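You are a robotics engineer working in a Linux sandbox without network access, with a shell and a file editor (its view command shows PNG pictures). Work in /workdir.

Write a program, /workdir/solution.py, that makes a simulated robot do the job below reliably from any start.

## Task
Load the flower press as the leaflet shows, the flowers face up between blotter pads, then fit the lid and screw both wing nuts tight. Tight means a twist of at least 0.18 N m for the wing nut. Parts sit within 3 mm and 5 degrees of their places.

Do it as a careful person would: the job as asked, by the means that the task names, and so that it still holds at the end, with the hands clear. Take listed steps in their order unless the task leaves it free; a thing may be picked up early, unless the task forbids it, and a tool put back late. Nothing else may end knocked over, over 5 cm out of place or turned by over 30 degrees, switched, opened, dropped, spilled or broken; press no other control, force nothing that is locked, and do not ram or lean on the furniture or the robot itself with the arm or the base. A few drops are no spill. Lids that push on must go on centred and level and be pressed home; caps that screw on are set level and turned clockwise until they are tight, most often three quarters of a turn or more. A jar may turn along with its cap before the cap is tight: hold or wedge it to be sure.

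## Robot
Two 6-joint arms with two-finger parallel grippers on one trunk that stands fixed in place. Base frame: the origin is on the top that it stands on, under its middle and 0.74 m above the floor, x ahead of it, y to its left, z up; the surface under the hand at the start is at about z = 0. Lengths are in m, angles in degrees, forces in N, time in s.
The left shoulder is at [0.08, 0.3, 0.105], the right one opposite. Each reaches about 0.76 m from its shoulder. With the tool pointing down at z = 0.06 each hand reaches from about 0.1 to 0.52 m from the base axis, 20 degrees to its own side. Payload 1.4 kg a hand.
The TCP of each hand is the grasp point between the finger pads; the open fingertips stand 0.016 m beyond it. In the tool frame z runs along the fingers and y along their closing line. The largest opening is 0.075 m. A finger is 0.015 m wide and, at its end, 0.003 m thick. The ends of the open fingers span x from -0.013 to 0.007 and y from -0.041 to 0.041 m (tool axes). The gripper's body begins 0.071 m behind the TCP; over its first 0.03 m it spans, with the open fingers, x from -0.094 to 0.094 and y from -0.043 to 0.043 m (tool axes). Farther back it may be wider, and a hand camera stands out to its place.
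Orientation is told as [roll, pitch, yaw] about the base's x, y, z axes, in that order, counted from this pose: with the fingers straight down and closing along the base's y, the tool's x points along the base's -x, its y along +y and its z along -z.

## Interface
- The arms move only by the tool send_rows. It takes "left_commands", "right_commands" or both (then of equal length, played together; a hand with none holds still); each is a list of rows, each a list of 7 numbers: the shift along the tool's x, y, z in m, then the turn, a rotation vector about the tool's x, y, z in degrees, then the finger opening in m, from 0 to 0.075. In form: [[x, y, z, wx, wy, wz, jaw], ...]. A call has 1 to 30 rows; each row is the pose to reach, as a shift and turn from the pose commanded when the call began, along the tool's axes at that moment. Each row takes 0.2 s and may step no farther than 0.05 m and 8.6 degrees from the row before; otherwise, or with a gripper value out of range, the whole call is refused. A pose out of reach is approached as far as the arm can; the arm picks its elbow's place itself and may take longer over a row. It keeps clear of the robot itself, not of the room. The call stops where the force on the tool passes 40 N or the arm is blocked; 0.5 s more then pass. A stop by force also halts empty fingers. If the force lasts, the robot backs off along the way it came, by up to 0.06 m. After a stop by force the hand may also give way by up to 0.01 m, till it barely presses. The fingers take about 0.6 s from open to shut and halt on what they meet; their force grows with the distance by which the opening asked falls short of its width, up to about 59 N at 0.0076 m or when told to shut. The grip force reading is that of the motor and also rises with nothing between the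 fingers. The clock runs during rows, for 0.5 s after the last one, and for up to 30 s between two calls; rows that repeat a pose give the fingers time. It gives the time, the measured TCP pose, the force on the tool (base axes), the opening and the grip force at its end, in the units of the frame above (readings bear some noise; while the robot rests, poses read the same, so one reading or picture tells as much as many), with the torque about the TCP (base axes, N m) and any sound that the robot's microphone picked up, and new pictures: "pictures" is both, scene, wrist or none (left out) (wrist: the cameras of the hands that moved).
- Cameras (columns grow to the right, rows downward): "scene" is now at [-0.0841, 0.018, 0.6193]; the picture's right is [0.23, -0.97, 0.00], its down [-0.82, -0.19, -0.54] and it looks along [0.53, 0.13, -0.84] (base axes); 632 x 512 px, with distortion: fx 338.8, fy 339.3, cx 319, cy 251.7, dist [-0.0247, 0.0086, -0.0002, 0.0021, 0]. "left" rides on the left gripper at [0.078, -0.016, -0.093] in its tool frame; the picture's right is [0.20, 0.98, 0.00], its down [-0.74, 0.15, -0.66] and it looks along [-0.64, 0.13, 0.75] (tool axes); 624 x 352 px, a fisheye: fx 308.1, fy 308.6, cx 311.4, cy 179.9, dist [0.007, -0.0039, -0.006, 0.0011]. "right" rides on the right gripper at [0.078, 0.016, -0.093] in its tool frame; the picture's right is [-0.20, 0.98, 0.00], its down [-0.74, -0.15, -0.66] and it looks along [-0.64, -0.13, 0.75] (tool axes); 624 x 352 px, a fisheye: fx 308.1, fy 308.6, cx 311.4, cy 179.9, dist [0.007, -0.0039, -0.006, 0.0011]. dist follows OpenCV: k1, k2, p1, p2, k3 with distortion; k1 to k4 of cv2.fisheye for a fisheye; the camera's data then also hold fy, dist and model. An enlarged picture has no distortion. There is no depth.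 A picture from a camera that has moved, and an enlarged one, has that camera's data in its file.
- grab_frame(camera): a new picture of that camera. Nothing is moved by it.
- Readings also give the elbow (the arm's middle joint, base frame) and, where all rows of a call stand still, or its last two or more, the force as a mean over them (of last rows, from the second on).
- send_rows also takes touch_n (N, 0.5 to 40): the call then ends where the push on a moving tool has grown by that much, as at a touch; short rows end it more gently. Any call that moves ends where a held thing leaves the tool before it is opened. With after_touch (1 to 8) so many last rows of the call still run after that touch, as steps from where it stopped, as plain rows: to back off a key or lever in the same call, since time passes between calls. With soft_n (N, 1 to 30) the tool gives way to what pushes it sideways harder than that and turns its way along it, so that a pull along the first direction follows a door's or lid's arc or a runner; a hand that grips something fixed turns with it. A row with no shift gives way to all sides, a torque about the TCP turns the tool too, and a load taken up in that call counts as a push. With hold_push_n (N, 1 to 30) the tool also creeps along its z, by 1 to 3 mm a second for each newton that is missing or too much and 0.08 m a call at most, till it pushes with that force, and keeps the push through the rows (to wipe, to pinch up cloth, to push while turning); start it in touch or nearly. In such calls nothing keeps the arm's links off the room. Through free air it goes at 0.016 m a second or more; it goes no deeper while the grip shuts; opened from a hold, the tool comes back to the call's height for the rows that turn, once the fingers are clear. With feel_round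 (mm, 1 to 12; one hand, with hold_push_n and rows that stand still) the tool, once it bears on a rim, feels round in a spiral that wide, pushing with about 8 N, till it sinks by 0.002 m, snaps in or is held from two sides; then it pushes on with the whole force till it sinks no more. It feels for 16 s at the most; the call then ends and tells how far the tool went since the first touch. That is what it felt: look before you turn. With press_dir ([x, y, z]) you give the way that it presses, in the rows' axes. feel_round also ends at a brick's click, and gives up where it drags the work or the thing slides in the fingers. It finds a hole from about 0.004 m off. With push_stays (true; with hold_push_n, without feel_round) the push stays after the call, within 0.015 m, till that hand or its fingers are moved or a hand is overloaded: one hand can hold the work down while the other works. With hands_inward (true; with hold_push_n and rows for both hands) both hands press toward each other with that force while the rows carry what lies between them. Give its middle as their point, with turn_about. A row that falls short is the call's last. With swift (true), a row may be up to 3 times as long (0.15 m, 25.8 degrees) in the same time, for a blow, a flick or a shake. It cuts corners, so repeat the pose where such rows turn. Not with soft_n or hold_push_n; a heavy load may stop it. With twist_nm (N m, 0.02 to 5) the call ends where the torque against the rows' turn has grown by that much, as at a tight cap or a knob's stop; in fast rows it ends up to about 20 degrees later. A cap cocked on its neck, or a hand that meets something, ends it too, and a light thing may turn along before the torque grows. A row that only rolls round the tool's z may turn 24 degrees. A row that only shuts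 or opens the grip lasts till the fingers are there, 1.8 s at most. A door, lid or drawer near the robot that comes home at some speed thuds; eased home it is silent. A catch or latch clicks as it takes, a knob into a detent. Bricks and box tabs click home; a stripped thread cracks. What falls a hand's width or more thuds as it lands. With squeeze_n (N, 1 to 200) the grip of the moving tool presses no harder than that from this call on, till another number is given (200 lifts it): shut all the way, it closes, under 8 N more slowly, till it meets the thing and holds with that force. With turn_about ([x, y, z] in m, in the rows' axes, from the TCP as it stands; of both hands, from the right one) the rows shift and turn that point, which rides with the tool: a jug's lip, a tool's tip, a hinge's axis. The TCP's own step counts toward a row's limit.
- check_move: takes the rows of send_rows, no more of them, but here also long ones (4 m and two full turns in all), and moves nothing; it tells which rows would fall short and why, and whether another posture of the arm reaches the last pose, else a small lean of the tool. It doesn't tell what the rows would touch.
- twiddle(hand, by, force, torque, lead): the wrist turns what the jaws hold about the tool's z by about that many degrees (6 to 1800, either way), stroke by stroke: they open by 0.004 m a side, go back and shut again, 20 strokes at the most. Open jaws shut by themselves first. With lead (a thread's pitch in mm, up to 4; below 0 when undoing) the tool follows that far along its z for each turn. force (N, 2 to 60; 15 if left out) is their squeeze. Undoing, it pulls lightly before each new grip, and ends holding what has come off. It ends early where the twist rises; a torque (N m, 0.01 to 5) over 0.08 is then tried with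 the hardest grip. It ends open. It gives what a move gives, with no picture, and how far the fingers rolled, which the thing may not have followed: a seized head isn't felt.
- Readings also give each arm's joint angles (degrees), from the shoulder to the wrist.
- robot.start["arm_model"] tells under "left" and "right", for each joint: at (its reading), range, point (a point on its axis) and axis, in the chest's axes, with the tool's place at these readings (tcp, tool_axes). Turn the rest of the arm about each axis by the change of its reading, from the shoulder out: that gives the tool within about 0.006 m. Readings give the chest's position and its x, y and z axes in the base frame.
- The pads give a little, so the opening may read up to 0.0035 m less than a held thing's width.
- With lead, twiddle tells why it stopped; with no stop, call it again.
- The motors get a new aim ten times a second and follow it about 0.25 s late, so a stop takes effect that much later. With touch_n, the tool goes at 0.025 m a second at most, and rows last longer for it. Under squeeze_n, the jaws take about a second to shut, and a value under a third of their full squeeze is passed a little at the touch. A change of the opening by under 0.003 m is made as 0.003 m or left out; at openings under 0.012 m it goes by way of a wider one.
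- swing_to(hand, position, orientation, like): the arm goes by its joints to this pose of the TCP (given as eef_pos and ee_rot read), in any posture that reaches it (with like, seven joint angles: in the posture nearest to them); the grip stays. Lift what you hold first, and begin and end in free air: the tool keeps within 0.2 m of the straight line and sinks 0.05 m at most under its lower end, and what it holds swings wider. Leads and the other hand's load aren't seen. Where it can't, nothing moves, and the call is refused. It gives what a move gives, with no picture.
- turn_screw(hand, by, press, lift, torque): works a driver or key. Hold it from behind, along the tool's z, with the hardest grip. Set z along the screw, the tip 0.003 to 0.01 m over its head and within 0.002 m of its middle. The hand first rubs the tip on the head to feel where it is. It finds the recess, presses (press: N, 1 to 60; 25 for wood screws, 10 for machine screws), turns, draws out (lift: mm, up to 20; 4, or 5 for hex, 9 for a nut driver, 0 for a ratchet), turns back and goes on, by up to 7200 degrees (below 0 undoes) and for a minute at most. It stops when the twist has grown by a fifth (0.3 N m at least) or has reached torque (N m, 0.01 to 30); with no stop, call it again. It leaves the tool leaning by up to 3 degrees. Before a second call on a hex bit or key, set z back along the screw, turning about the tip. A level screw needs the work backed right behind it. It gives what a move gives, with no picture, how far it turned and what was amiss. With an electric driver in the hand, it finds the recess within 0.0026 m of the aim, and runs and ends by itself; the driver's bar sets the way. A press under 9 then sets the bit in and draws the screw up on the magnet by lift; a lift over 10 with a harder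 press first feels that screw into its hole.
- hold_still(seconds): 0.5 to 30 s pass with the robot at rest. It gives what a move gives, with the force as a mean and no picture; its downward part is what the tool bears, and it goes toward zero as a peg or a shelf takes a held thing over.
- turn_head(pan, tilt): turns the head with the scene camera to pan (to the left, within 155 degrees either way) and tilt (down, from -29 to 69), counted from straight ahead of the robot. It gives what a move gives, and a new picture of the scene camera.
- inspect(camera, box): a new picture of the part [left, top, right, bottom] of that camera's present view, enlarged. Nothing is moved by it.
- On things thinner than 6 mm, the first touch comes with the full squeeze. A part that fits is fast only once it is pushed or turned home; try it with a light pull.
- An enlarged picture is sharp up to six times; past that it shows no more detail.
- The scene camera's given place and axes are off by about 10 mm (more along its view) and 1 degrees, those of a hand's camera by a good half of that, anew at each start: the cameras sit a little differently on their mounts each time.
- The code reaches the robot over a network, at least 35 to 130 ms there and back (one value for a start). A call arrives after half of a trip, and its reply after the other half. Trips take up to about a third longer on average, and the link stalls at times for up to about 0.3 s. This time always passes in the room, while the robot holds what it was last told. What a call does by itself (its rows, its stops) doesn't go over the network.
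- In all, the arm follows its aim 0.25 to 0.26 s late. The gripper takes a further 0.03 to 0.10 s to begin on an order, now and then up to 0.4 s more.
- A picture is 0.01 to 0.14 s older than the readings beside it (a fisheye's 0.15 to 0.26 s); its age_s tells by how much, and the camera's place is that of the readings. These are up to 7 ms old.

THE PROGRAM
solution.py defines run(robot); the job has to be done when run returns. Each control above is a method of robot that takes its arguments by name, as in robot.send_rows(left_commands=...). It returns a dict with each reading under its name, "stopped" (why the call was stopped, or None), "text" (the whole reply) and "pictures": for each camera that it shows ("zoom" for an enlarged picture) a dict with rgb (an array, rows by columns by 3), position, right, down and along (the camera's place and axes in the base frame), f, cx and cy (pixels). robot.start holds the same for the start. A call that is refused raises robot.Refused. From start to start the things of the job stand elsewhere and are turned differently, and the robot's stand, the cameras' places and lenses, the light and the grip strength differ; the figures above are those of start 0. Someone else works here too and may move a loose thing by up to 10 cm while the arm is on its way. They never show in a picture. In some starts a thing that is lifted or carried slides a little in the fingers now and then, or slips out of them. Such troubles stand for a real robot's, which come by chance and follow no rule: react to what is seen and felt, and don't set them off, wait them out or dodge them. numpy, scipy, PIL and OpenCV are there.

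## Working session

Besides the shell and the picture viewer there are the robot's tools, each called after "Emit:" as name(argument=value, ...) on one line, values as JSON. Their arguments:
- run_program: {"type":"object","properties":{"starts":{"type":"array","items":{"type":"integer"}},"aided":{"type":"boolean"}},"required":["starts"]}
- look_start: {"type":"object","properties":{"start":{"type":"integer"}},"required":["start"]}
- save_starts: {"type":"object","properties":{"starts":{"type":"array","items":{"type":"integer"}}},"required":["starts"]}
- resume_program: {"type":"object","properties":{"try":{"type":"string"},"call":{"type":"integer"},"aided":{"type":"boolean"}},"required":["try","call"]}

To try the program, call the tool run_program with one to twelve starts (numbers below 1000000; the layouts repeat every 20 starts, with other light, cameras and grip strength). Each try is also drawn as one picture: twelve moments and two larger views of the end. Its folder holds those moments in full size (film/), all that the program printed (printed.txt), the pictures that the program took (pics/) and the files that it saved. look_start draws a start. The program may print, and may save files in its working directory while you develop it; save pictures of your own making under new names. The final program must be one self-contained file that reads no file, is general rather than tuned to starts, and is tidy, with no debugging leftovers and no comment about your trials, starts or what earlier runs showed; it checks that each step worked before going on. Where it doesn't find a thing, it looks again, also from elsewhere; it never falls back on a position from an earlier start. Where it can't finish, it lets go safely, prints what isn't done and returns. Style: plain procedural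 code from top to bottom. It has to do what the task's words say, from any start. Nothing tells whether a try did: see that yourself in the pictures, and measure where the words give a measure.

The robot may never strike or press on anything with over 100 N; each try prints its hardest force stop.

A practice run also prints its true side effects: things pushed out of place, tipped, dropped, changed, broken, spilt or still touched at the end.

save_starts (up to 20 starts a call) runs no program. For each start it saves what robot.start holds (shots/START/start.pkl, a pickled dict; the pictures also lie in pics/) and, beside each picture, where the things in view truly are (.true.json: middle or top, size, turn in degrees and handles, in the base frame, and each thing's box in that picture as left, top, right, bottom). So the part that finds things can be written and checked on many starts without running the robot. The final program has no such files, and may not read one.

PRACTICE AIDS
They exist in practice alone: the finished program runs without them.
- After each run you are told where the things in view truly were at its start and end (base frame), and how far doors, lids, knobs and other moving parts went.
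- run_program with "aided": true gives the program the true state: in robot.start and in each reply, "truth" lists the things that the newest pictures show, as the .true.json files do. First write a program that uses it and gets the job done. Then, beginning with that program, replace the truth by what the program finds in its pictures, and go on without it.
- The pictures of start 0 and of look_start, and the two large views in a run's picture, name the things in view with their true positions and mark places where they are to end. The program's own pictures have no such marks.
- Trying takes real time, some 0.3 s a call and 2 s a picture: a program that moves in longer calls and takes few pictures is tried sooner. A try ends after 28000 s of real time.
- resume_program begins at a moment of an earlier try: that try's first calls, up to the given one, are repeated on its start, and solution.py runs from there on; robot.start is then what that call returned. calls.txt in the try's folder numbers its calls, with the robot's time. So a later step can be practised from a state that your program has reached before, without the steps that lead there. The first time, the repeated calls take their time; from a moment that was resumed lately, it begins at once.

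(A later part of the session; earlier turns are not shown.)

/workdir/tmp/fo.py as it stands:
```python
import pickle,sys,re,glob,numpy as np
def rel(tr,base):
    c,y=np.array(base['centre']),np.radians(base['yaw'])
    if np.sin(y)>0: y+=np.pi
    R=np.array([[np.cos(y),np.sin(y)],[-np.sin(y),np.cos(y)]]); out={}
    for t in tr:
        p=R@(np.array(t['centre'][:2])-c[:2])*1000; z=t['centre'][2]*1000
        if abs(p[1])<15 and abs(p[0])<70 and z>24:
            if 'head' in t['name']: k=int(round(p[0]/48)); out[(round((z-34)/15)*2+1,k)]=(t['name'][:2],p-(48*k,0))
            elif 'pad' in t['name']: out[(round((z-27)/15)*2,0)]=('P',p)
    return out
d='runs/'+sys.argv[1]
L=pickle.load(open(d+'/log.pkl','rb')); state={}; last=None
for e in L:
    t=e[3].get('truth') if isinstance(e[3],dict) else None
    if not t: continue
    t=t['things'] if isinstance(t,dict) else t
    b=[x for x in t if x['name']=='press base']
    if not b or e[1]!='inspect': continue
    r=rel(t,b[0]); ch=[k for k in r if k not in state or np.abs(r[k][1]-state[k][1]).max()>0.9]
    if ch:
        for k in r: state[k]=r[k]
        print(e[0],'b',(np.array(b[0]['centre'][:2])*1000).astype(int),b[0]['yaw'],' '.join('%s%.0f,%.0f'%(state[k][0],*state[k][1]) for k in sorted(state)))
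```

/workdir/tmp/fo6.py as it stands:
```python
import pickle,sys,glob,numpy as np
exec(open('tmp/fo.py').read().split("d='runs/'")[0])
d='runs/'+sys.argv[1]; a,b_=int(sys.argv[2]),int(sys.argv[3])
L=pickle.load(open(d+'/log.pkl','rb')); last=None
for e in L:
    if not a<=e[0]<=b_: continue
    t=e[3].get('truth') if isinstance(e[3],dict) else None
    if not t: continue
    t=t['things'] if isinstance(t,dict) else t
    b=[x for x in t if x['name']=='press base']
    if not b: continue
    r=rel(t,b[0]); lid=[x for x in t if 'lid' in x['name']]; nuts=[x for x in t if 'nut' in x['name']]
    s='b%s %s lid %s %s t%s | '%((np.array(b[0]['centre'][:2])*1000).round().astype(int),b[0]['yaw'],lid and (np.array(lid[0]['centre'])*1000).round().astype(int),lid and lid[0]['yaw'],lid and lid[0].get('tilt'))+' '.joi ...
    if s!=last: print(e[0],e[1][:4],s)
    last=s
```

```bash
cd /workdir; python3 tmp/fo6.py 049_start81 560 900 | cut -c1-200 | awk '{k=$(NF-4)$(NF-3)$(NF-2); if (1) print}' | awk 'NR%3==0' | cut -c1-140 | tail -42; python3 tmp/fo6.py 049_start77 380 900 | awk 'NR%6==0' | cut -c1-140
```

```text
566 send b[327 122] -92.0 lid [327 122  80] -91.0 t0 | y1,-1 y1,-1 y2,1 p2,-1 p0,-1 p0,1 p1,-2 p0,0 p0,-0 | 99/-56
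585 send b[326 122] -91.0 lid [327 122  80] -91.0 t0 | y1,0 y1,-1 y1,1 p2,0 p0,0 p-0,1 p1,-1 p0,0 p0,-0 | 99/-157
602 send b[325 121] -92.0 lid [326 122  80] -92.0 t0 | y1,0 y0,0 y1,2 p1,0 p0,0 p-1,2 p-0,-1 p-1,1 p-1,1 | 98/22
611 send b[325 122] -92.0 lid [326 122  81] -92.0 t0 | y1,0 y1,0 y1,2 p2,0 p0,0 p-0,2 p1,-1 p-0,1 p0,1 | 97/22
630 send b[325 123] -92.0 lid [326 122  81] -91.0 t0 | y1,-1 y1,-1 y2,1 p2,-1 p0,-1 p0,1 p2,-2 p0,0 p0,1 | 97/-158
636 send b[326 123] -92.0 lid [326 123  81] -92.0 t0 | y1,0 y1,-1 y2,1 p2,-1 p0,-1 p0,1 p1,-1 p0,0 p0,-0 | 97/-159
651 send b[325 123] -92.0 lid [325 123  81] -92.0 t0 | y1,0 y0,-1 y1,1 p1,-1 p0,0 p0,1 p1,-1 p0,0 p0,-0 | 97/-159
670 send b[325 123] -92.0 lid [326 123  81] -92.0 t0 | y1,0 y0,0 y1,2 p1,0 p0,0 p-0,2 p1,-1 p-0,1 p0,1 | 97/-159
682 send b[326 124] -92.0 lid [326 123  81] -92.0 t0 | y2,-1 y1,-1 y2,1 p2,-1 p1,-1 p1,-0 p2,-2 p1,0 p0,-1 | 96/50
688 send b[326 124] -93.0 lid [327 123  81] -93.0 t0 | y2,1 y1,-1 y2,2 p3,-0 p1,0 p1,2 p2,-1 p1,0 p0,1 | 96/49
702 send b[326 124] -93.0 lid [326 123  81] -93.0 t0 | y2,1 y1,-1 y2,2 p3,-0 p0,0 p0,1 p0,-2 p0,0 p-5,-1 | 96/-113
713 send b[326 124] -93.0 lid [326 124  81] -92.0 t0 | y2,-0 y1,-1 y2,2 p3,-0 p0,-1 p-1,0 p-1,-2 p0,0 p-11,-2 | 96/-113
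727 send b[326 124] -93.0 lid [326 125  81] -92.0 t0 | y2,-0 y0,-1 y2,2 p2,-0 p-1,-1 p-2,0 p-1,-2 p-1,-0 p-11,-1 | 95/67
742 send b[326 124] -93.0 lid [327 125  80] -93.0 t0 | y2,-0 y0,-1 y2,2 p2,-0 p-1,-0 p-2,0 p-1,-2 p-1,1 p-11,-1 | 95/67
748 send b[326 125] -93.0 lid [326 125  80] -92.0 t0 | y2,-0 y1,-1 y3,2 p3,-0 p0,0 p-1,0 p0,-2 p0,0 p-10,-1 | 95/67
756 send b[326 125] -93.0 lid [327 125  80] -92.0 t0 | y2,1 y1,-1 y2,2 p3,-0 p0,0 p-1,0 p0,-2 p0,0 p-10,-1 | 95/67
771 send b[326 125] -93.0 lid [326 125  80] -93.0 t0 | y2,1 y1,-1 y2,2 p3,-0 p0,-1 p-1,0 p-1,-2 p0,0 p-11,-1 | 95/-109
783 send b[326 126] -93.0 lid [327 126  80] -93.0 t0 | y2,1 y0,-1 y2,2 p3,-0 p0,0 p-2,0 p-1,-2 p0,0 p-11,-1 | 95/-108
788 send b[326 126] -93.0 lid [327 126  80] -93.0 t0 | y2,1 y0,0 y1,2 p3,1 p0,0 p-1,0 p-1,-1 p-0,1 p-10,-1 | 95/-109
800 send b[327 126] -93.0 lid [327 126  80] -93.0 t0 | y2,-0 y-1,-1 y1,1 p2,-0 p-1,-1 p-2,-1 p-1,-2 p0,0 p-11,-2 | 95/-109
804 send b[327 127] -93.0 lid [327 127  80] -93.0 t0 | y2,-0 y0,-1 y2,1 p3,-0 p0,-1 p-1,-1 p0,-2 p0,0 p-10,-2 | 95/-109
819 send b[330 126] -95.0 lid [330 126  80] -95.0 t0 | y2,-0 y-1,-1 y0,1 p3,0 p0,-1 p-2,-1 p-1,-1 p0,-1 p-10,-3 | 95/-151
826 swin b[330 126] -96.0 lid [330 126  80] -95.0 t0 | y2,-1 y-1,-0 y0,2 p3,-1 p0,-1 p-2,-0 p-0,-2 p0,-1 p-10,-2 | 95/-151
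401 send b[327 120] -90.0 lid [328 119  80] -90.0 t0 | y-1,0 y0,1 y0,1 p1,1 p1,1 p0,1 p-0,0 p0,1 p0,1 | 121/44
415 send b[326 120] -90.0 lid [326 122  80] -91.0 t0 | y-1,1 y0,1 y0,1 p1,2 p1,1 p0,1 p-0,1 p0,1 p0,1 | 100/66
456 send b[326 121] -91.0 lid [326 122  81] -91.0 t0 | y-0,1 y1,2 y1,2 p2,1 p1,1 p1,2 p1,1 p1,1 p1,2 | 99/65
477 send b[326 121] -91.0 lid [326 122  80] -91.0 t0 | y-0,0 y-0,1 y1,1 p2,1 p1,1 p1,2 p1,0 p1,1 p-0,2 | 99/66
491 send b[327 121] -91.0 lid [326 122  80] -91.0 t0 | y-1,-1 y0,0 y0,-0 p1,0 p1,0 p-0,1 p1,0 p0,0 p-0,1 | 99/65
516 send b[325 122] -92.0 lid [325 123  80] -92.0 t0 | y-0,0 y1,1 y1,1 p2,1 p1,1 p1,1 p1,0 p1,1 p1,1 | 98/66
536 send b[325 122] -92.0 lid [325 123  81] -92.0 t0 | y-0,0 y1,1 y1,1 p2,1 p2,1 p1,1 p1,0 p1,0 p1,1 | 97/65
559 send b[325 123] -92.0 lid [325 123  81] -92.0 t0 | y-0,0 y1,1 y1,1 p2,1 p2,1 p2,1 p2,0 p1,1 p1,1 | 96/-115
574 send b[325 123] -92.0 lid [325 123  81] -92.0 t0 | y-0,0 y1,1 y1,-0 p2,1 p2,0 p1,1 p2,0 p1,0 p1,1 | 96/-115
623 send b[324 123] -93.0 lid [324 123  81] -93.0 t0 | y-0,-1 y1,0 y1,1 p2,1 p2,0 p1,1 p2,-0 p1,0 p1,1 | 96/66
651 send b[324 123] -93.0 lid [324 122  81] -93.0 t0 | y-0,-1 y1,0 y1,1 p3,1 p2,0 p2,1 p3,1 p2,0 p0,1 | 95/-159
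676 send b[324 124] -93.0 lid [324 122  80] -93.0 t0 | y1,1 y2,0 y2,-0 p4,1 p3,0 p2,-0 p4,1 p3,0 p1,1 | 95/-159
696 send b[324 124] -93.0 lid [324 122  80] -94.0 t0 | y1,1 y2,0 y2,-0 p3,2 p3,0 p2,-0 p4,1 p3,0 p1,1 | 95/35
```

```bash
cd /workdir; cat src/80_nuts.py
```

```text
# ---------------------------------------------------------------- wing nuts

PITCH, BOLT_END_R, CHAMFER, CLEARANCE = 0.001, 0.002, 0.0018, 0.00045
NUT_LEAN, FLAT = 12 * DEG, 22.5 * DEG
NUT_TILTS = np.array([0, 90, 121]) * DEG
NUT_LOOSE = (0.006, 0.006, 0.003, 5 * DEG, 5 * DEG, 15 * DEG)
STANDING = (0.006, 0.006, 0.0003, 1 * DEG, 1 * DEG, 15 * DEG)
NUT_HELD = (0.002, 0.002, 0.001, 4 * DEG, 4 * DEG, 4 * DEG)
THREADED = (0.004, 0.004, 0.0005, 1 * DEG, 1 * DEG, 15 * DEG)
STIFFNESS = 80.0
BEARERS = np.array([False, True, True, False, False, False])
# The wrist's reading at the twist asked for, its own friction included.
TIGHT = 0.18 + 0.12


def nut_view(arm, place):
    return hand_view(arm, box_corners(0.03, 0.03, -0.015, 0.022) + place)


def see_nut(view, T, spread, **options):
    fit = fit_nut(view, T, spread, **options)
    keep("nut", view, T0=T, T=fit.T)
    dbg("nut %.2f %.2f" % (fit.cover, fit.snug), mm(gap(fit.T, T)), mm(fit.T[:3, 3]), "yaw %.0f" % (heading(fit.T) / DEG))
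    if fit.cover < 0.8 or fit.snug < 0.6:
        raise Mishap("the nut is not where it was")
    return fit.T


def see_loose_nut(arm, place):
    """Fits a nut that stands, or lies on its side, near a place."""
    view, floors = nut_view(arm, place), (BOARD_TOP, 0.0)
    near = spots(view, "brass", place, (0.025, 0.025), place[2] + 0.007, 0.009, 0.2)
    place = np.r_[near[0].p[:2], place[2]] if near else place
    T = see_nut(view, pose(p=place), NUT_LOOSE, floors=floors, tilts=NUT_TILTS)
    z = min(floors, key=lambda z: abs(z - T[2, 3]))
    if T[2, 2] > np.cos(5 * DEG) and abs(z - T[2, 3]) < 0.004:
        T = see_nut(view, level(*T[:2, 3], z, heading(T)), STANDING)
    return T


def is_lying(T):
    return T[2, 2] < 0.7


def nut_grip(arm, nut, T):
    """The way in which a hand takes a nut: best by its hub; a lying one by its wing tips, with a far lean."""
    if is_lying(T):
        place, back = apply(T, 0.0145 * UP), np.arctan2(-T[1, 2], -T[0, 2])
        tip_z = apply(T, np.vstack(nut_parts()))[:, 2].min() + 0.0008
        ways = [(back, SCOOP_LEAN, 0), (back + np.pi, -0.85 * SCOOP_LEAN, 0.5)]
    else:
        place, tip_z = T[:3, 3], T[2, 3] + 0.0015
        ways = [(heading(T) + quarter * 90 * DEG, lean, 2 * (quarter % 2) + 3 * abs(lean - NUT_LEAN))
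                for quarter in range(4) for lean in np.arange(0, 25, 4) * DEG]
    points, options = obstacles(nut), []
    for yaw, lean, cost in ways:
        grip = hand_over(place, tip_z, yaw, lean)
        cost += 0.1 * abs(wrap(yaw - azimuth(arm, place))) + 2 * (arm is job.right) + 0.6 * failures_at(place, arm.name)
        options.append(Bag(T=grip, arm=arm, cost=cost + crowding(arm, grip, NUT_JAW, points)))
    return first_in_reach(arm, options, 4 * DEG)


def take_nut(nut):
    """Picks up a nut; gives the hand that holds it and its pose in that hand."""
    T, arm = level(*nut.p[:2], BOARD_TOP, azimuth(job.left, nut.p)), None
    for looks in range(5):
        grips = [nut_grip(hand, nut, T) for hand in job.arms]
        grip = min(filter(None, grips), key=lambda grip: grip.cost, default=None)
        if grip is None:
            raise Mishap("the nut lies out of reach")
        if grip.arm is arm and (looks == 4 or np.linalg.norm(gap(grip.T, tool(arm))[3:]) < 12 * DEG):
            break
        arm = grip.arm
        park(job.right if arm is job.left else job.left)
        travel(arm, above(arm, grip.T, 0.03), None if apart(tool(arm)[:3, 3], nut.p) > 0.05 else 0.08,
               exact=True, jaw=NUT_JAW)
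        T = see_loose_nut(arm, np.r_[T[:2, 3], BOARD_TOP])
    dbg("grip", arm.name, "cost %.1f lean %.0f" % (grip.cost, tilt(grip.T) / DEG))
    approach(arm, grip.T, 0.0008, 0.014)
    grip_nut(arm)
    forget(nut)
    return arm, nut_in_hand(arm, T)


def grip_nut(arm):
    width = set_jaw(arm, 0.0, squeeze_n=200)
    dbg("width", width)
    if min(abs(width - 2 * HUB_R + 0.001), abs(width - 0.0322)) > 0.0025:
        raise Mishap("the nut was not gripped")


def nut_in_hand(arm, T):
    """The pose in the hand of a nut that the fingers have centred."""
    hold = inverse(tool(arm)) @ T
    hold[1, 3] = 0
    return hold


def turned(T, place, angle):
    """The pose turned about the upright through a place."""
    R = spin(angle * UP)
    return pose(R @ T[:3, :3], place + R @ (T[:3, 3] - place))


def arc(T, place, angle, drift=np.zeros(3), step=7 * DEG):
    """Poses that turn the tool about the upright through a place, which drifts meanwhile."""
    count = int(abs(angle) / step) + 1
    return [nudged(turned(T, place, share * angle), np.r_[share * drift, 0, 0, 0])
            for share in np.arange(1, count + 1) / count]


def see_bolt(view, tip):
    """Where the tip of a bolt truly is, by its steel against the lid; None if it does not show."""
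    away = unit((tip - view.T[:3, 3]) * [1, 1, 0])
    end = oval((0, 0, 0), BOLT_END_R, BOLT_END_R, 30, RED_ENDS, True)
    edges = [straight(-0.007 * UP, -0.002 * UP, side * np.cross(away, UP), RED_ENDS, 0.0005, -BOLT_R)
             for side in (-1, 1)]
    fit = fit_shape(view, pose(p=tip), np.vstack(edges + [end[unit(end[:, :3]) @ away > 0.6]]),
                    (0.003, 0.003, 1e-5, 1e-3, 1e-3, 1e-3), WIDE_SEARCH)
    dbg("bolt %.2f" % fit.share, fit.count, mm(fit.T[:3, 3] - tip))
    return fit.T[:3, 3] if fit.share > 0.6 and fit.count > 17 else None


def sinking(offset):
    """How far a nut that is off the middle of a bolt sinks before it rests on the chamfer."""
    return CHAMFER * np.clip(1 - (offset - CLEARANCE) / (BOLT_R - BOLT_END_R), 0, 1)


def set_nut_on(side, hold):
    """Lowers the held nut on to a bolt till it finds the thread; gives its pose in the hand.

    The depth at which a try ends tells how far off it was, and so where to aim next.
    """
    arm, tip = job.left, bolt_tip(side)

    def over(place, turn):
        T = pose(p=place + 0.0012 * UP) @ inverse(hold)
        return turned(T, place, azimuth(arm, tip) + turn - facing(T))

    turn = next((turn for turn in np.arange(90, 0, -10) * DEG
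                 if reach(arm, raised(over(tip, turn), 0.014), 4 * DEG) is not None), 0)
    travel(arm, above(arm, over(tip, turn), 0.013), step=0.025, exact=True)
    shifts = ground_grid((0, 0), 0.0025, 0.0025, 0, 0.0001)
    belief, low, off = np.exp(-0.5 * (shifts ** 2).sum(-1) / 0.0006 ** 2), None, np.zeros(3)
    for _ in range(12):
        view = nut_view(arm, (tool(arm) @ hold)[:3, 3])
        hold, seen = inverse(tool(arm)) @ see_nut(view, tool(arm) @ hold, NUT_HELD), see_bolt(view, tip)
        if seen is None and low is None:
            raise Mishap("the bolt is not where it was")
        if seen is None and off[2] < -0.7 * CHAMFER:
            # The bolt has come up with the nut, which had caught the thread after all.
            move(arm, [low], 0.003)
            return hold
        tip = tip if seen is None else seen
        aim = tip + shifts.reshape(-1, 3)[cv2.GaussianBlur(belief, (0, 0), 3).argmax()]
        approach(arm, over(aim, turn), 0.0004, 0.009, hold[:3, 3], 0.005)
        move(arm, [raised(tool(arm), -0.007)], 0.002)
        low = tool(arm)
        dbg("sunk", mm((low @ hold)[:3, 3] - tip), "aim", mm(aim - tip), arm.reply["left_contact_force"])
        fit = fit_nut(nut_view(arm, tip), low @ hold, NUT_HELD)
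        hold = inverse(low) @ fit.T if fit.cover > 0.8 else hold
        off = (low @ hold)[:3, 3] - tip
        dbg("   seen %.2f" % fit.cover, mm(off))
        if off[2] < -CHAMFER - 0.0004 and arm.width > 0.008:
            return hold
        offset = np.linalg.norm((shifts - off)[..., :2], axis=-1)
        belief *= 0.05 + np.exp(-0.5 * ((off[2] + sinking(offset)) / 0.0006) ** 2)
        belief *= 0.1 + ramp(offset, 0.0002, 0.0007)
        move(arm, [raised(low, 0.008), above(arm, over(tip, turn), 0.013)], 0.004, exact=True)
    raise Mishap("the nut would not go on to its bolt")


def start_nut(side):
    """Fetches a nut and starts it on a bolt, or first stands it where the left hand can take its hub."""
    nut = find_thing("nut")
    try:
        arm, hold = take_nut(nut)
        if is_lying(tool(arm) @ hold):
            tip_over(arm, -1.3 * SCOOP_LEAN * np.sign(lean_of(tool(arm))), 0.016)
        elif arm is job.right or arm.width > 0.02:
            twist, way = heading(tool(arm) @ hold) - facing(tool(arm)), azimuth(job.left, next(free_places())[0])
            put_aside(arm, lambda yaw: abs(wrap(yaw + twist - way, np.pi)))
        else:
            hold = set_nut_on(side, hold)
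            T = tool(arm) @ hold
            job.nuts_on[side] = Bag(T=T, home=T[:3, 3], z=T[2, 3], heights=T[2:3, 3], grip_z=0.0025, stiff=False,
                                    tight=False, missed=0)
            return hold
    except Mishap as mishap:
        dbg("MISHAP", mishap)
        job.failures += [(nut.p, arm.name) for arm in job.arms if not arm.parked]
        forget(nut)
        for arm in job.arms:
            if not arm.parked:
                put_aside(arm)
    return None


def bearing_down(arm, force):
    """By how much shoulder and elbow must be commanded on for the hand to press down with a force."""
    T, places, axes = chain(arm, posture(arm))
    torque = -force * BEARERS * jacobian(T[:3, 3], places, axes)[2]
    return torque / STIFFNESS + lag_along(arm, np.sign(torque))


def turn_nut(nut, hold, lowest):
    """Turns the held nut clockwise as far as the arm can, down to a height at most, and lets it go.

    Once the nut is on the lid the hand bears down, so that the press does not turn along.
    """
    arm, close = job.left, nut.z < stack_top() + (0.003 if nut.stiff else 0.0005)
    T, place = tool(arm), (tool(arm) @ hold)[:3, 3]
    angle = min(wrap(facing(T) - azimuth(arm, place)) + 90 * DEG, 2 * np.pi * (nut.z - lowest) / PITCH)
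    angle = max(angle, 25 * DEG)
    while angle > 0 and reach(arm, turned(T, place, -angle), 3 * DEG) is None:
        angle -= 3 * DEG
    drift = np.r_[(nut.home - place)[:2], -0.0005 - PITCH * angle / (2 * np.pi)]
    path = [posture_for(arm, goal) for goal in arc(T, place, -angle, drift, (5 if close else 7) * DEG)]
    commands, motor, _ = commands_for(arm, path)
    if close:
        down = arm.motor + bearing_down(arm, 7)
        commands = [np.where(BEARERS, down + q - posture(arm), command) for q, command in zip(path, commands)]
        play(arm, [down] * 2)
    free = send(arm, commands + [commands[-1]] * 2 + [motor + lag_along(arm, 0)], twist_nm=0.09)
    dbg("turned", free, "%.0f" % (angle / DEG), "z %.1f" % (nut.z * 1000), arm.width, arm.reply["left_contact_force"], arm.reply["left_wrist_torque"], mm(apply(tool(arm), (0, 0, TIP))))
    nut.stiff = not free
    if nut.stiff:
        arm.command = read_pose(arm.reply, arm.name)
        nut.tight = close and wind_up(hold)
    sunk = PITCH * ((facing(T) - facing(tool(arm)) + 0.5) % (2 * np.pi) - 0.5) / (2 * np.pi)
    nut.z, nut.heights = nut.z - sunk, nut.heights - sunk
    nut.T = level(*(tool(arm) @ hold)[:2, 3], nut.z, heading(tool(arm) @ hold))
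    set_jaw(arm, WING_JAW)
    get_in_step(arm)


def wind_up(hold):
    """Bears down and winds the wrist up against the held nut in small steps; tells whether it got tight."""
    arm = job.left
    T, place, q0 = tool(arm), (tool(arm) @ hold)[:3, 3], posture(arm)
    down, lead, twists = arm.motor + bearing_down(arm, 8), 3.5 * DEG, [0.0, 0.0]
    play(arm, [down] * 3)
    while len(twists) < 16 and twists[-1] < TIGHT + 0.14 and min(twists[-2:]) < TIGHT + 0.03:
        q = reach(arm, turned(T, place, wrap(facing(tool(arm)) - facing(T)) - lead), 1.5 * DEG)
        if q is None:
            break
        play(arm, [down + q - q0] * 4)
        dbg("   push %.1f" % (lead / DEG), "yaw %.1f" % (facing(tool(arm)) / DEG), arm.width, arm.reply["left_contact_force"], arm.reply["left_wrist_torque"], mm(apply(tool(arm), (0, 0, TIP))))
        twists.append(arm.reply["left_wrist_torque"][2])
        lead = min(lead + 0.5 * DEG, 5.5 * DEG)
    play(arm, [arm.motor + lag_along(arm, 0)] * 2)
    return twists[-1] >= TIGHT + 0.14 or min(twists[-2:]) >= TIGHT + 0.03


def grip_for_stroke(nut):
    """The pose, on two flats of the nut's eight-sided hub, from which the hand can turn farthest clockwise."""
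    arm, place = job.left, nut.T[:3, 3]
    way, tip_z = azimuth(arm, place), max(nut.z, stack_top() - 0.0015) + nut.grip_z
    turns = wrap(heading(nut.T) + np.array([-FLAT, FLAT]) - way - 15 * DEG, np.pi) + 15 * DEG
    for turn in sorted(turns, reverse=True):
        grip = hand_over(place, tip_z, way + turn, NUT_LEAN)
        if reach(arm, raised(grip, 0.003), 2.5 * DEG) is not None:
            return grip
    raise Mishap("the nut lies out of reach")


def see_nut_on_bolt(nut, place):
    """Looks at a nut on its bolt. Its height shows by how deep the far rim of the bolt's end lies in the hub."""
    view, rim = nut_view(job.left, place), ring(BOLT_END_R, 0, 60)
    nut.T = see_nut(view, level(*place[:2], nut.z, 0), THREADED, floors=[nut.z])
    rim = rim[rim @ unit((place - view.T[:3, 3]) * [1, 1, 0]) > 0.8 * BOLT_END_R]
    heights = nut.z + np.arange(-0.003, 0.002, 0.00005)
    rims = apply(nut.T, HUB_H * UP) + rim + (BOLT_TOP - HUB_H - heights)[:, None, None] * UP
    edge = gaussian_filter1d(sample(np.log(view.rgb[..., 2]), project(view, rims)).mean(1), 4, order=1)
    dbg("   height %.2f est %.2f edge %.2f" % (1000 * heights[edge.argmax()], 1000 * nut.z, edge.max()))
    if edge.max() > 0.1 and heights[edge.argmax()] > stack_top() + 0.001:
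        nut.heights = np.r_[nut.heights[-4:], heights[edge.argmax()]]
        nut.z = np.median(nut.heights)


def grip_on_bolt(nut):
    """Turns the open hand back round a nut and grips its hub; gives the nut's pose in the hand."""
    arm, tips = job.left, pose(p=(0, 0, TIP))
    for looks in range(5):
        place, grip = nut.T[:3, 3], grip_for_stroke(nut)
        miss = np.abs(gap(grip @ tips, tool(arm) @ tips))
        dbg("   miss", mm(miss), "turn %.0f" % (wrap(facing(grip) - azimuth(arm, place)) / DEG))
        if looks and np.all(miss < np.array([0.002, 0.002, 0.001, 0.05, 0.05, 0.12]) * (0.8 + 0.2 * looks)):
            break
        back = wrap(facing(tool(arm)) - azimuth(arm, place)) - wrap(facing(grip) - azimuth(arm, place))
        move(arm, in_reach(arm, arc(raised(grip, 0.003), place, back))[::-1] + [grip], exact=True, jaw=WING_JAW)
        see_nut_on_bolt(nut, place)
    try:
        grip_nut(arm)
    except Mishap:
        nut.grip_z = max(0.0, nut.grip_z - 0.0008)
        raise
    return nut_in_hand(arm, nut.T)


def go_to_nut(side):
    """Brings the open hand down round a nut that sits on its bolt."""
    arm, nut, tip = job.left, job.nuts_on[side], bolt_tip(side)
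    travel(arm, hand_over(tip, nut.z + 0.022, azimuth(arm, tip), NUT_LEAN), exact=True, jaw=WING_JAW)
    try:
        see_nut_on_bolt(nut, tip)
    except Mishap:
        nut.missed += 1
        if nut.missed > 1:
            del job.nuts_on[side]
        raise
    nut.home, nut.missed = nut.T[:3, 3], 0
    move(arm, [hand_over(nut.home, nut.z + 0.007, azimuth(arm, tip), NUT_LEAN)], 0.008)


def leave_nut(place):
    """Lifts the open hand off a nut, facing outward, as it reaches highest so."""
    arm = job.left
    T = raised(tool(arm), 0.005)
    way = arc(T, place, wrap(azimuth(arm, place) - facing(T)))
    move(arm, in_reach(arm, way) + way_up(arm, way[-1], job.travel_z))


def screw_down(side, z):
    """Works the nut of one bolt down to just under a height, or till it is tight; fetches it first if need be."""
    lowest = z - 0.00035
    for _ in attempts(10, "a wing nut could not be screwed down"):
        try:
            look_at_press()
            if side in job.nuts_on:
                go_to_nut(side)
            else:
                job.wanted["nut"] = 2 - len(job.nuts_on)
                hold = start_nut(side)
                if hold is None:
                    continue
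                turn_nut(job.nuts_on[side], hold, lowest)
            nut = job.nuts_on[side]
            for _ in attempts(40, "a wing nut is stuck on its bolt"):
                if nut.tight or nut.z < z:
                    return leave_nut(nut.T[:3, 3])
                turn_nut(nut, grip_on_bolt(nut), lowest)
        except Mishap as mishap:
            dbg("MISHAP", mishap)
            if job.left.jaw == 0:
                set_jaw(job.left, WING_JAW)
            back_off(job.left)


def add_nuts():
    """Screws both nuts down till they are tight. They go by turns, as a lid that tilts would shift the flowers."""
    job.travel_z, nuts = 0.14, job.nuts_on
    for clearance in (0.0042, 0.0015):
        for side in (1, -1):
            screw_down(side, stack_top() + clearance)
    for _ in attempts(40, "a wing nut turns on without getting tight"):
        loose = sorted((side for side in nuts if not nuts[side].tight), key=lambda side: nuts[side].z)
        if not loose:
            return
        aim = nuts[loose[0]].z - 0.00002 if len(loose) > 1 else nuts[loose[0]].z - 0.0003
        screw_down(loose[-1], aim)
```

```bash
cd /workdir; wc -l src/*.py; grep -n "^\[\(68[0-9]\|69[0-9]\|70[0-9]\|71[0-9]\) " runs/049_start81/dbg.txt | cut -c1-220 | head -80
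```

```text
    60 src/00_head.py
    80 src/10_geom.py
   379 src/20_arm.py
   138 src/30_cam.py
   158 src/40_edges.py
   191 src/45_small.py
   216 src/50_calib.py
   273 src/55_bench.py
   301 src/60_slabs.py
   215 src/70_flowers.py
   361 src/80_nuts.py
    65 src/90_run.py
  2437 total
581:[680 2982s] nut 0.99 0.89 [  0.11  -0.12   0.29   0.     0.42 120.28] [324.26 204.75  87.44] yaw 120
582:[680 2982s]    height 87.45 est 87.15 edge 0.21
583:[680 2982s]    miss [0.89 1.53 0.44 0.05 0.17 0.3 ] turn -18
584:[681 2986s] width 0.0127
585:[682 3005s] turned True 72 z 87.2 0.013 [0.2, -0.8, 0.0] [0.08, 0.04, 0.09] [326.53 206.3   90.38]
586:[683 3008s]    miss [  0.35   0.94   0.08   1.13   1.02 179.69] turn 90
587:[686 3015s] nut 0.98 1.00 [-1.28 -1.44  0.39 -0.28 -0.72 48.07] [325.39 205.22  87.34] yaw 48
588:[686 3015s]    height 86.80 est 86.95 edge 0.21
589:[686 3015s]    miss [1.67 0.07 0.86 0.23 0.14 0.36] turn 90
590:[687 3019s] width 0.0127
591:[688 3062s] turned True 180 z 87.0 0.0127 [0.9, 0.7, 0.3] [0.04, 0.05, 0.01] [325.86 205.85  90.84]
592:[690 3068s] CHECKPOINT nut_690
593:[690 3068s] SCREW 1 86.4
594:[692 3072s] press 1.00 59 [ 0.88  0.26  0.2  -0.07  0.02 -0.8 ]
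595:[694 3075s] nut 0.99 0.99 [-1.26  0.3   0.56  0.04 -0.04 49.22] [317.36  40.29  87.35] yaw 49
596:[694 3075s]    height 86.88 est 86.78 edge 0.19
597:[695 3077s]    miss [ 1.64  1.1   4.22  0.02  0.29 71.84] turn 72
598:[697 3081s] nut 0.99 0.86 [ 0.83 -1.13  0.28  0.28 -0.13 49.75] [318.19  39.16  87.07] yaw 50
599:[697 3081s]    height 87.23 est 86.78 edge 0.22
600:[697 3081s]    miss [0.92 1.   1.01 0.06 0.04 0.87] turn 72
601:[699 3083s] nut 0.99 0.86 [ 0.16  0.28  0.3   0.29 -0.2  49.92] [318.36  39.44  87.08] yaw 50
602:[699 3083s]    height 87.23 est 86.78 edge 0.22
603:[699 3083s]    miss [0.48 0.39 0.6  0.03 0.26 0.14] turn 72
604:[700 3089s] width 0.0127
605:[701 3139s] turned True 163 z 86.9 0.0127 [-1.0, 0.2, 0.2] [0.02, -0.03, 0.07] [319.8   39.76  90.94]
606:[703 3145s] CHECKPOINT nut_703
607:[703 3145s] SCREW -1 86.4
608:[705 3148s] press 1.00 59 [-0.11  0.08  0.49 -0.03 -0.01 -0.18]
609:[707 3153s] nut 0.99 0.88 [-0.47  0.34  0.42  0.38 -0.41 48.88] [326.24 206.2   86.87] yaw 49
610:[707 3153s]    height 86.60 est 86.45 edge 0.23
611:[708 3155s]    miss [ 0.97  1.26  5.08  0.15  0.05 90.51] turn 90
612:[710 3160s] nut 0.98 1.00 [ 0.6  -1.28  0.34 -0.16 -0.81 47.67] [326.84 204.92  86.79] yaw 48
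613:[710 3160s]    height 86.45 est 86.45 edge 0.17
614:[710 3160s]    miss [0.56 1.21 0.25 0.07 0.01 1.04] turn 89
615:[711 3165s] width 0.0127
616:[714 3232s] turned True 141 z 86.5 0.013 [-1.1, -0.6, -0.9] [0.11, 0.03, 0.0] [326.14 204.88  89.22]
617:[716 3236s] CHECKPOINT nut_716
618:[716 3236s] SCREW 1 86.0
619:[718 3240s] press 1.00 58 [-0.46  0.34  0.37  0.   -0.    0.17]
```

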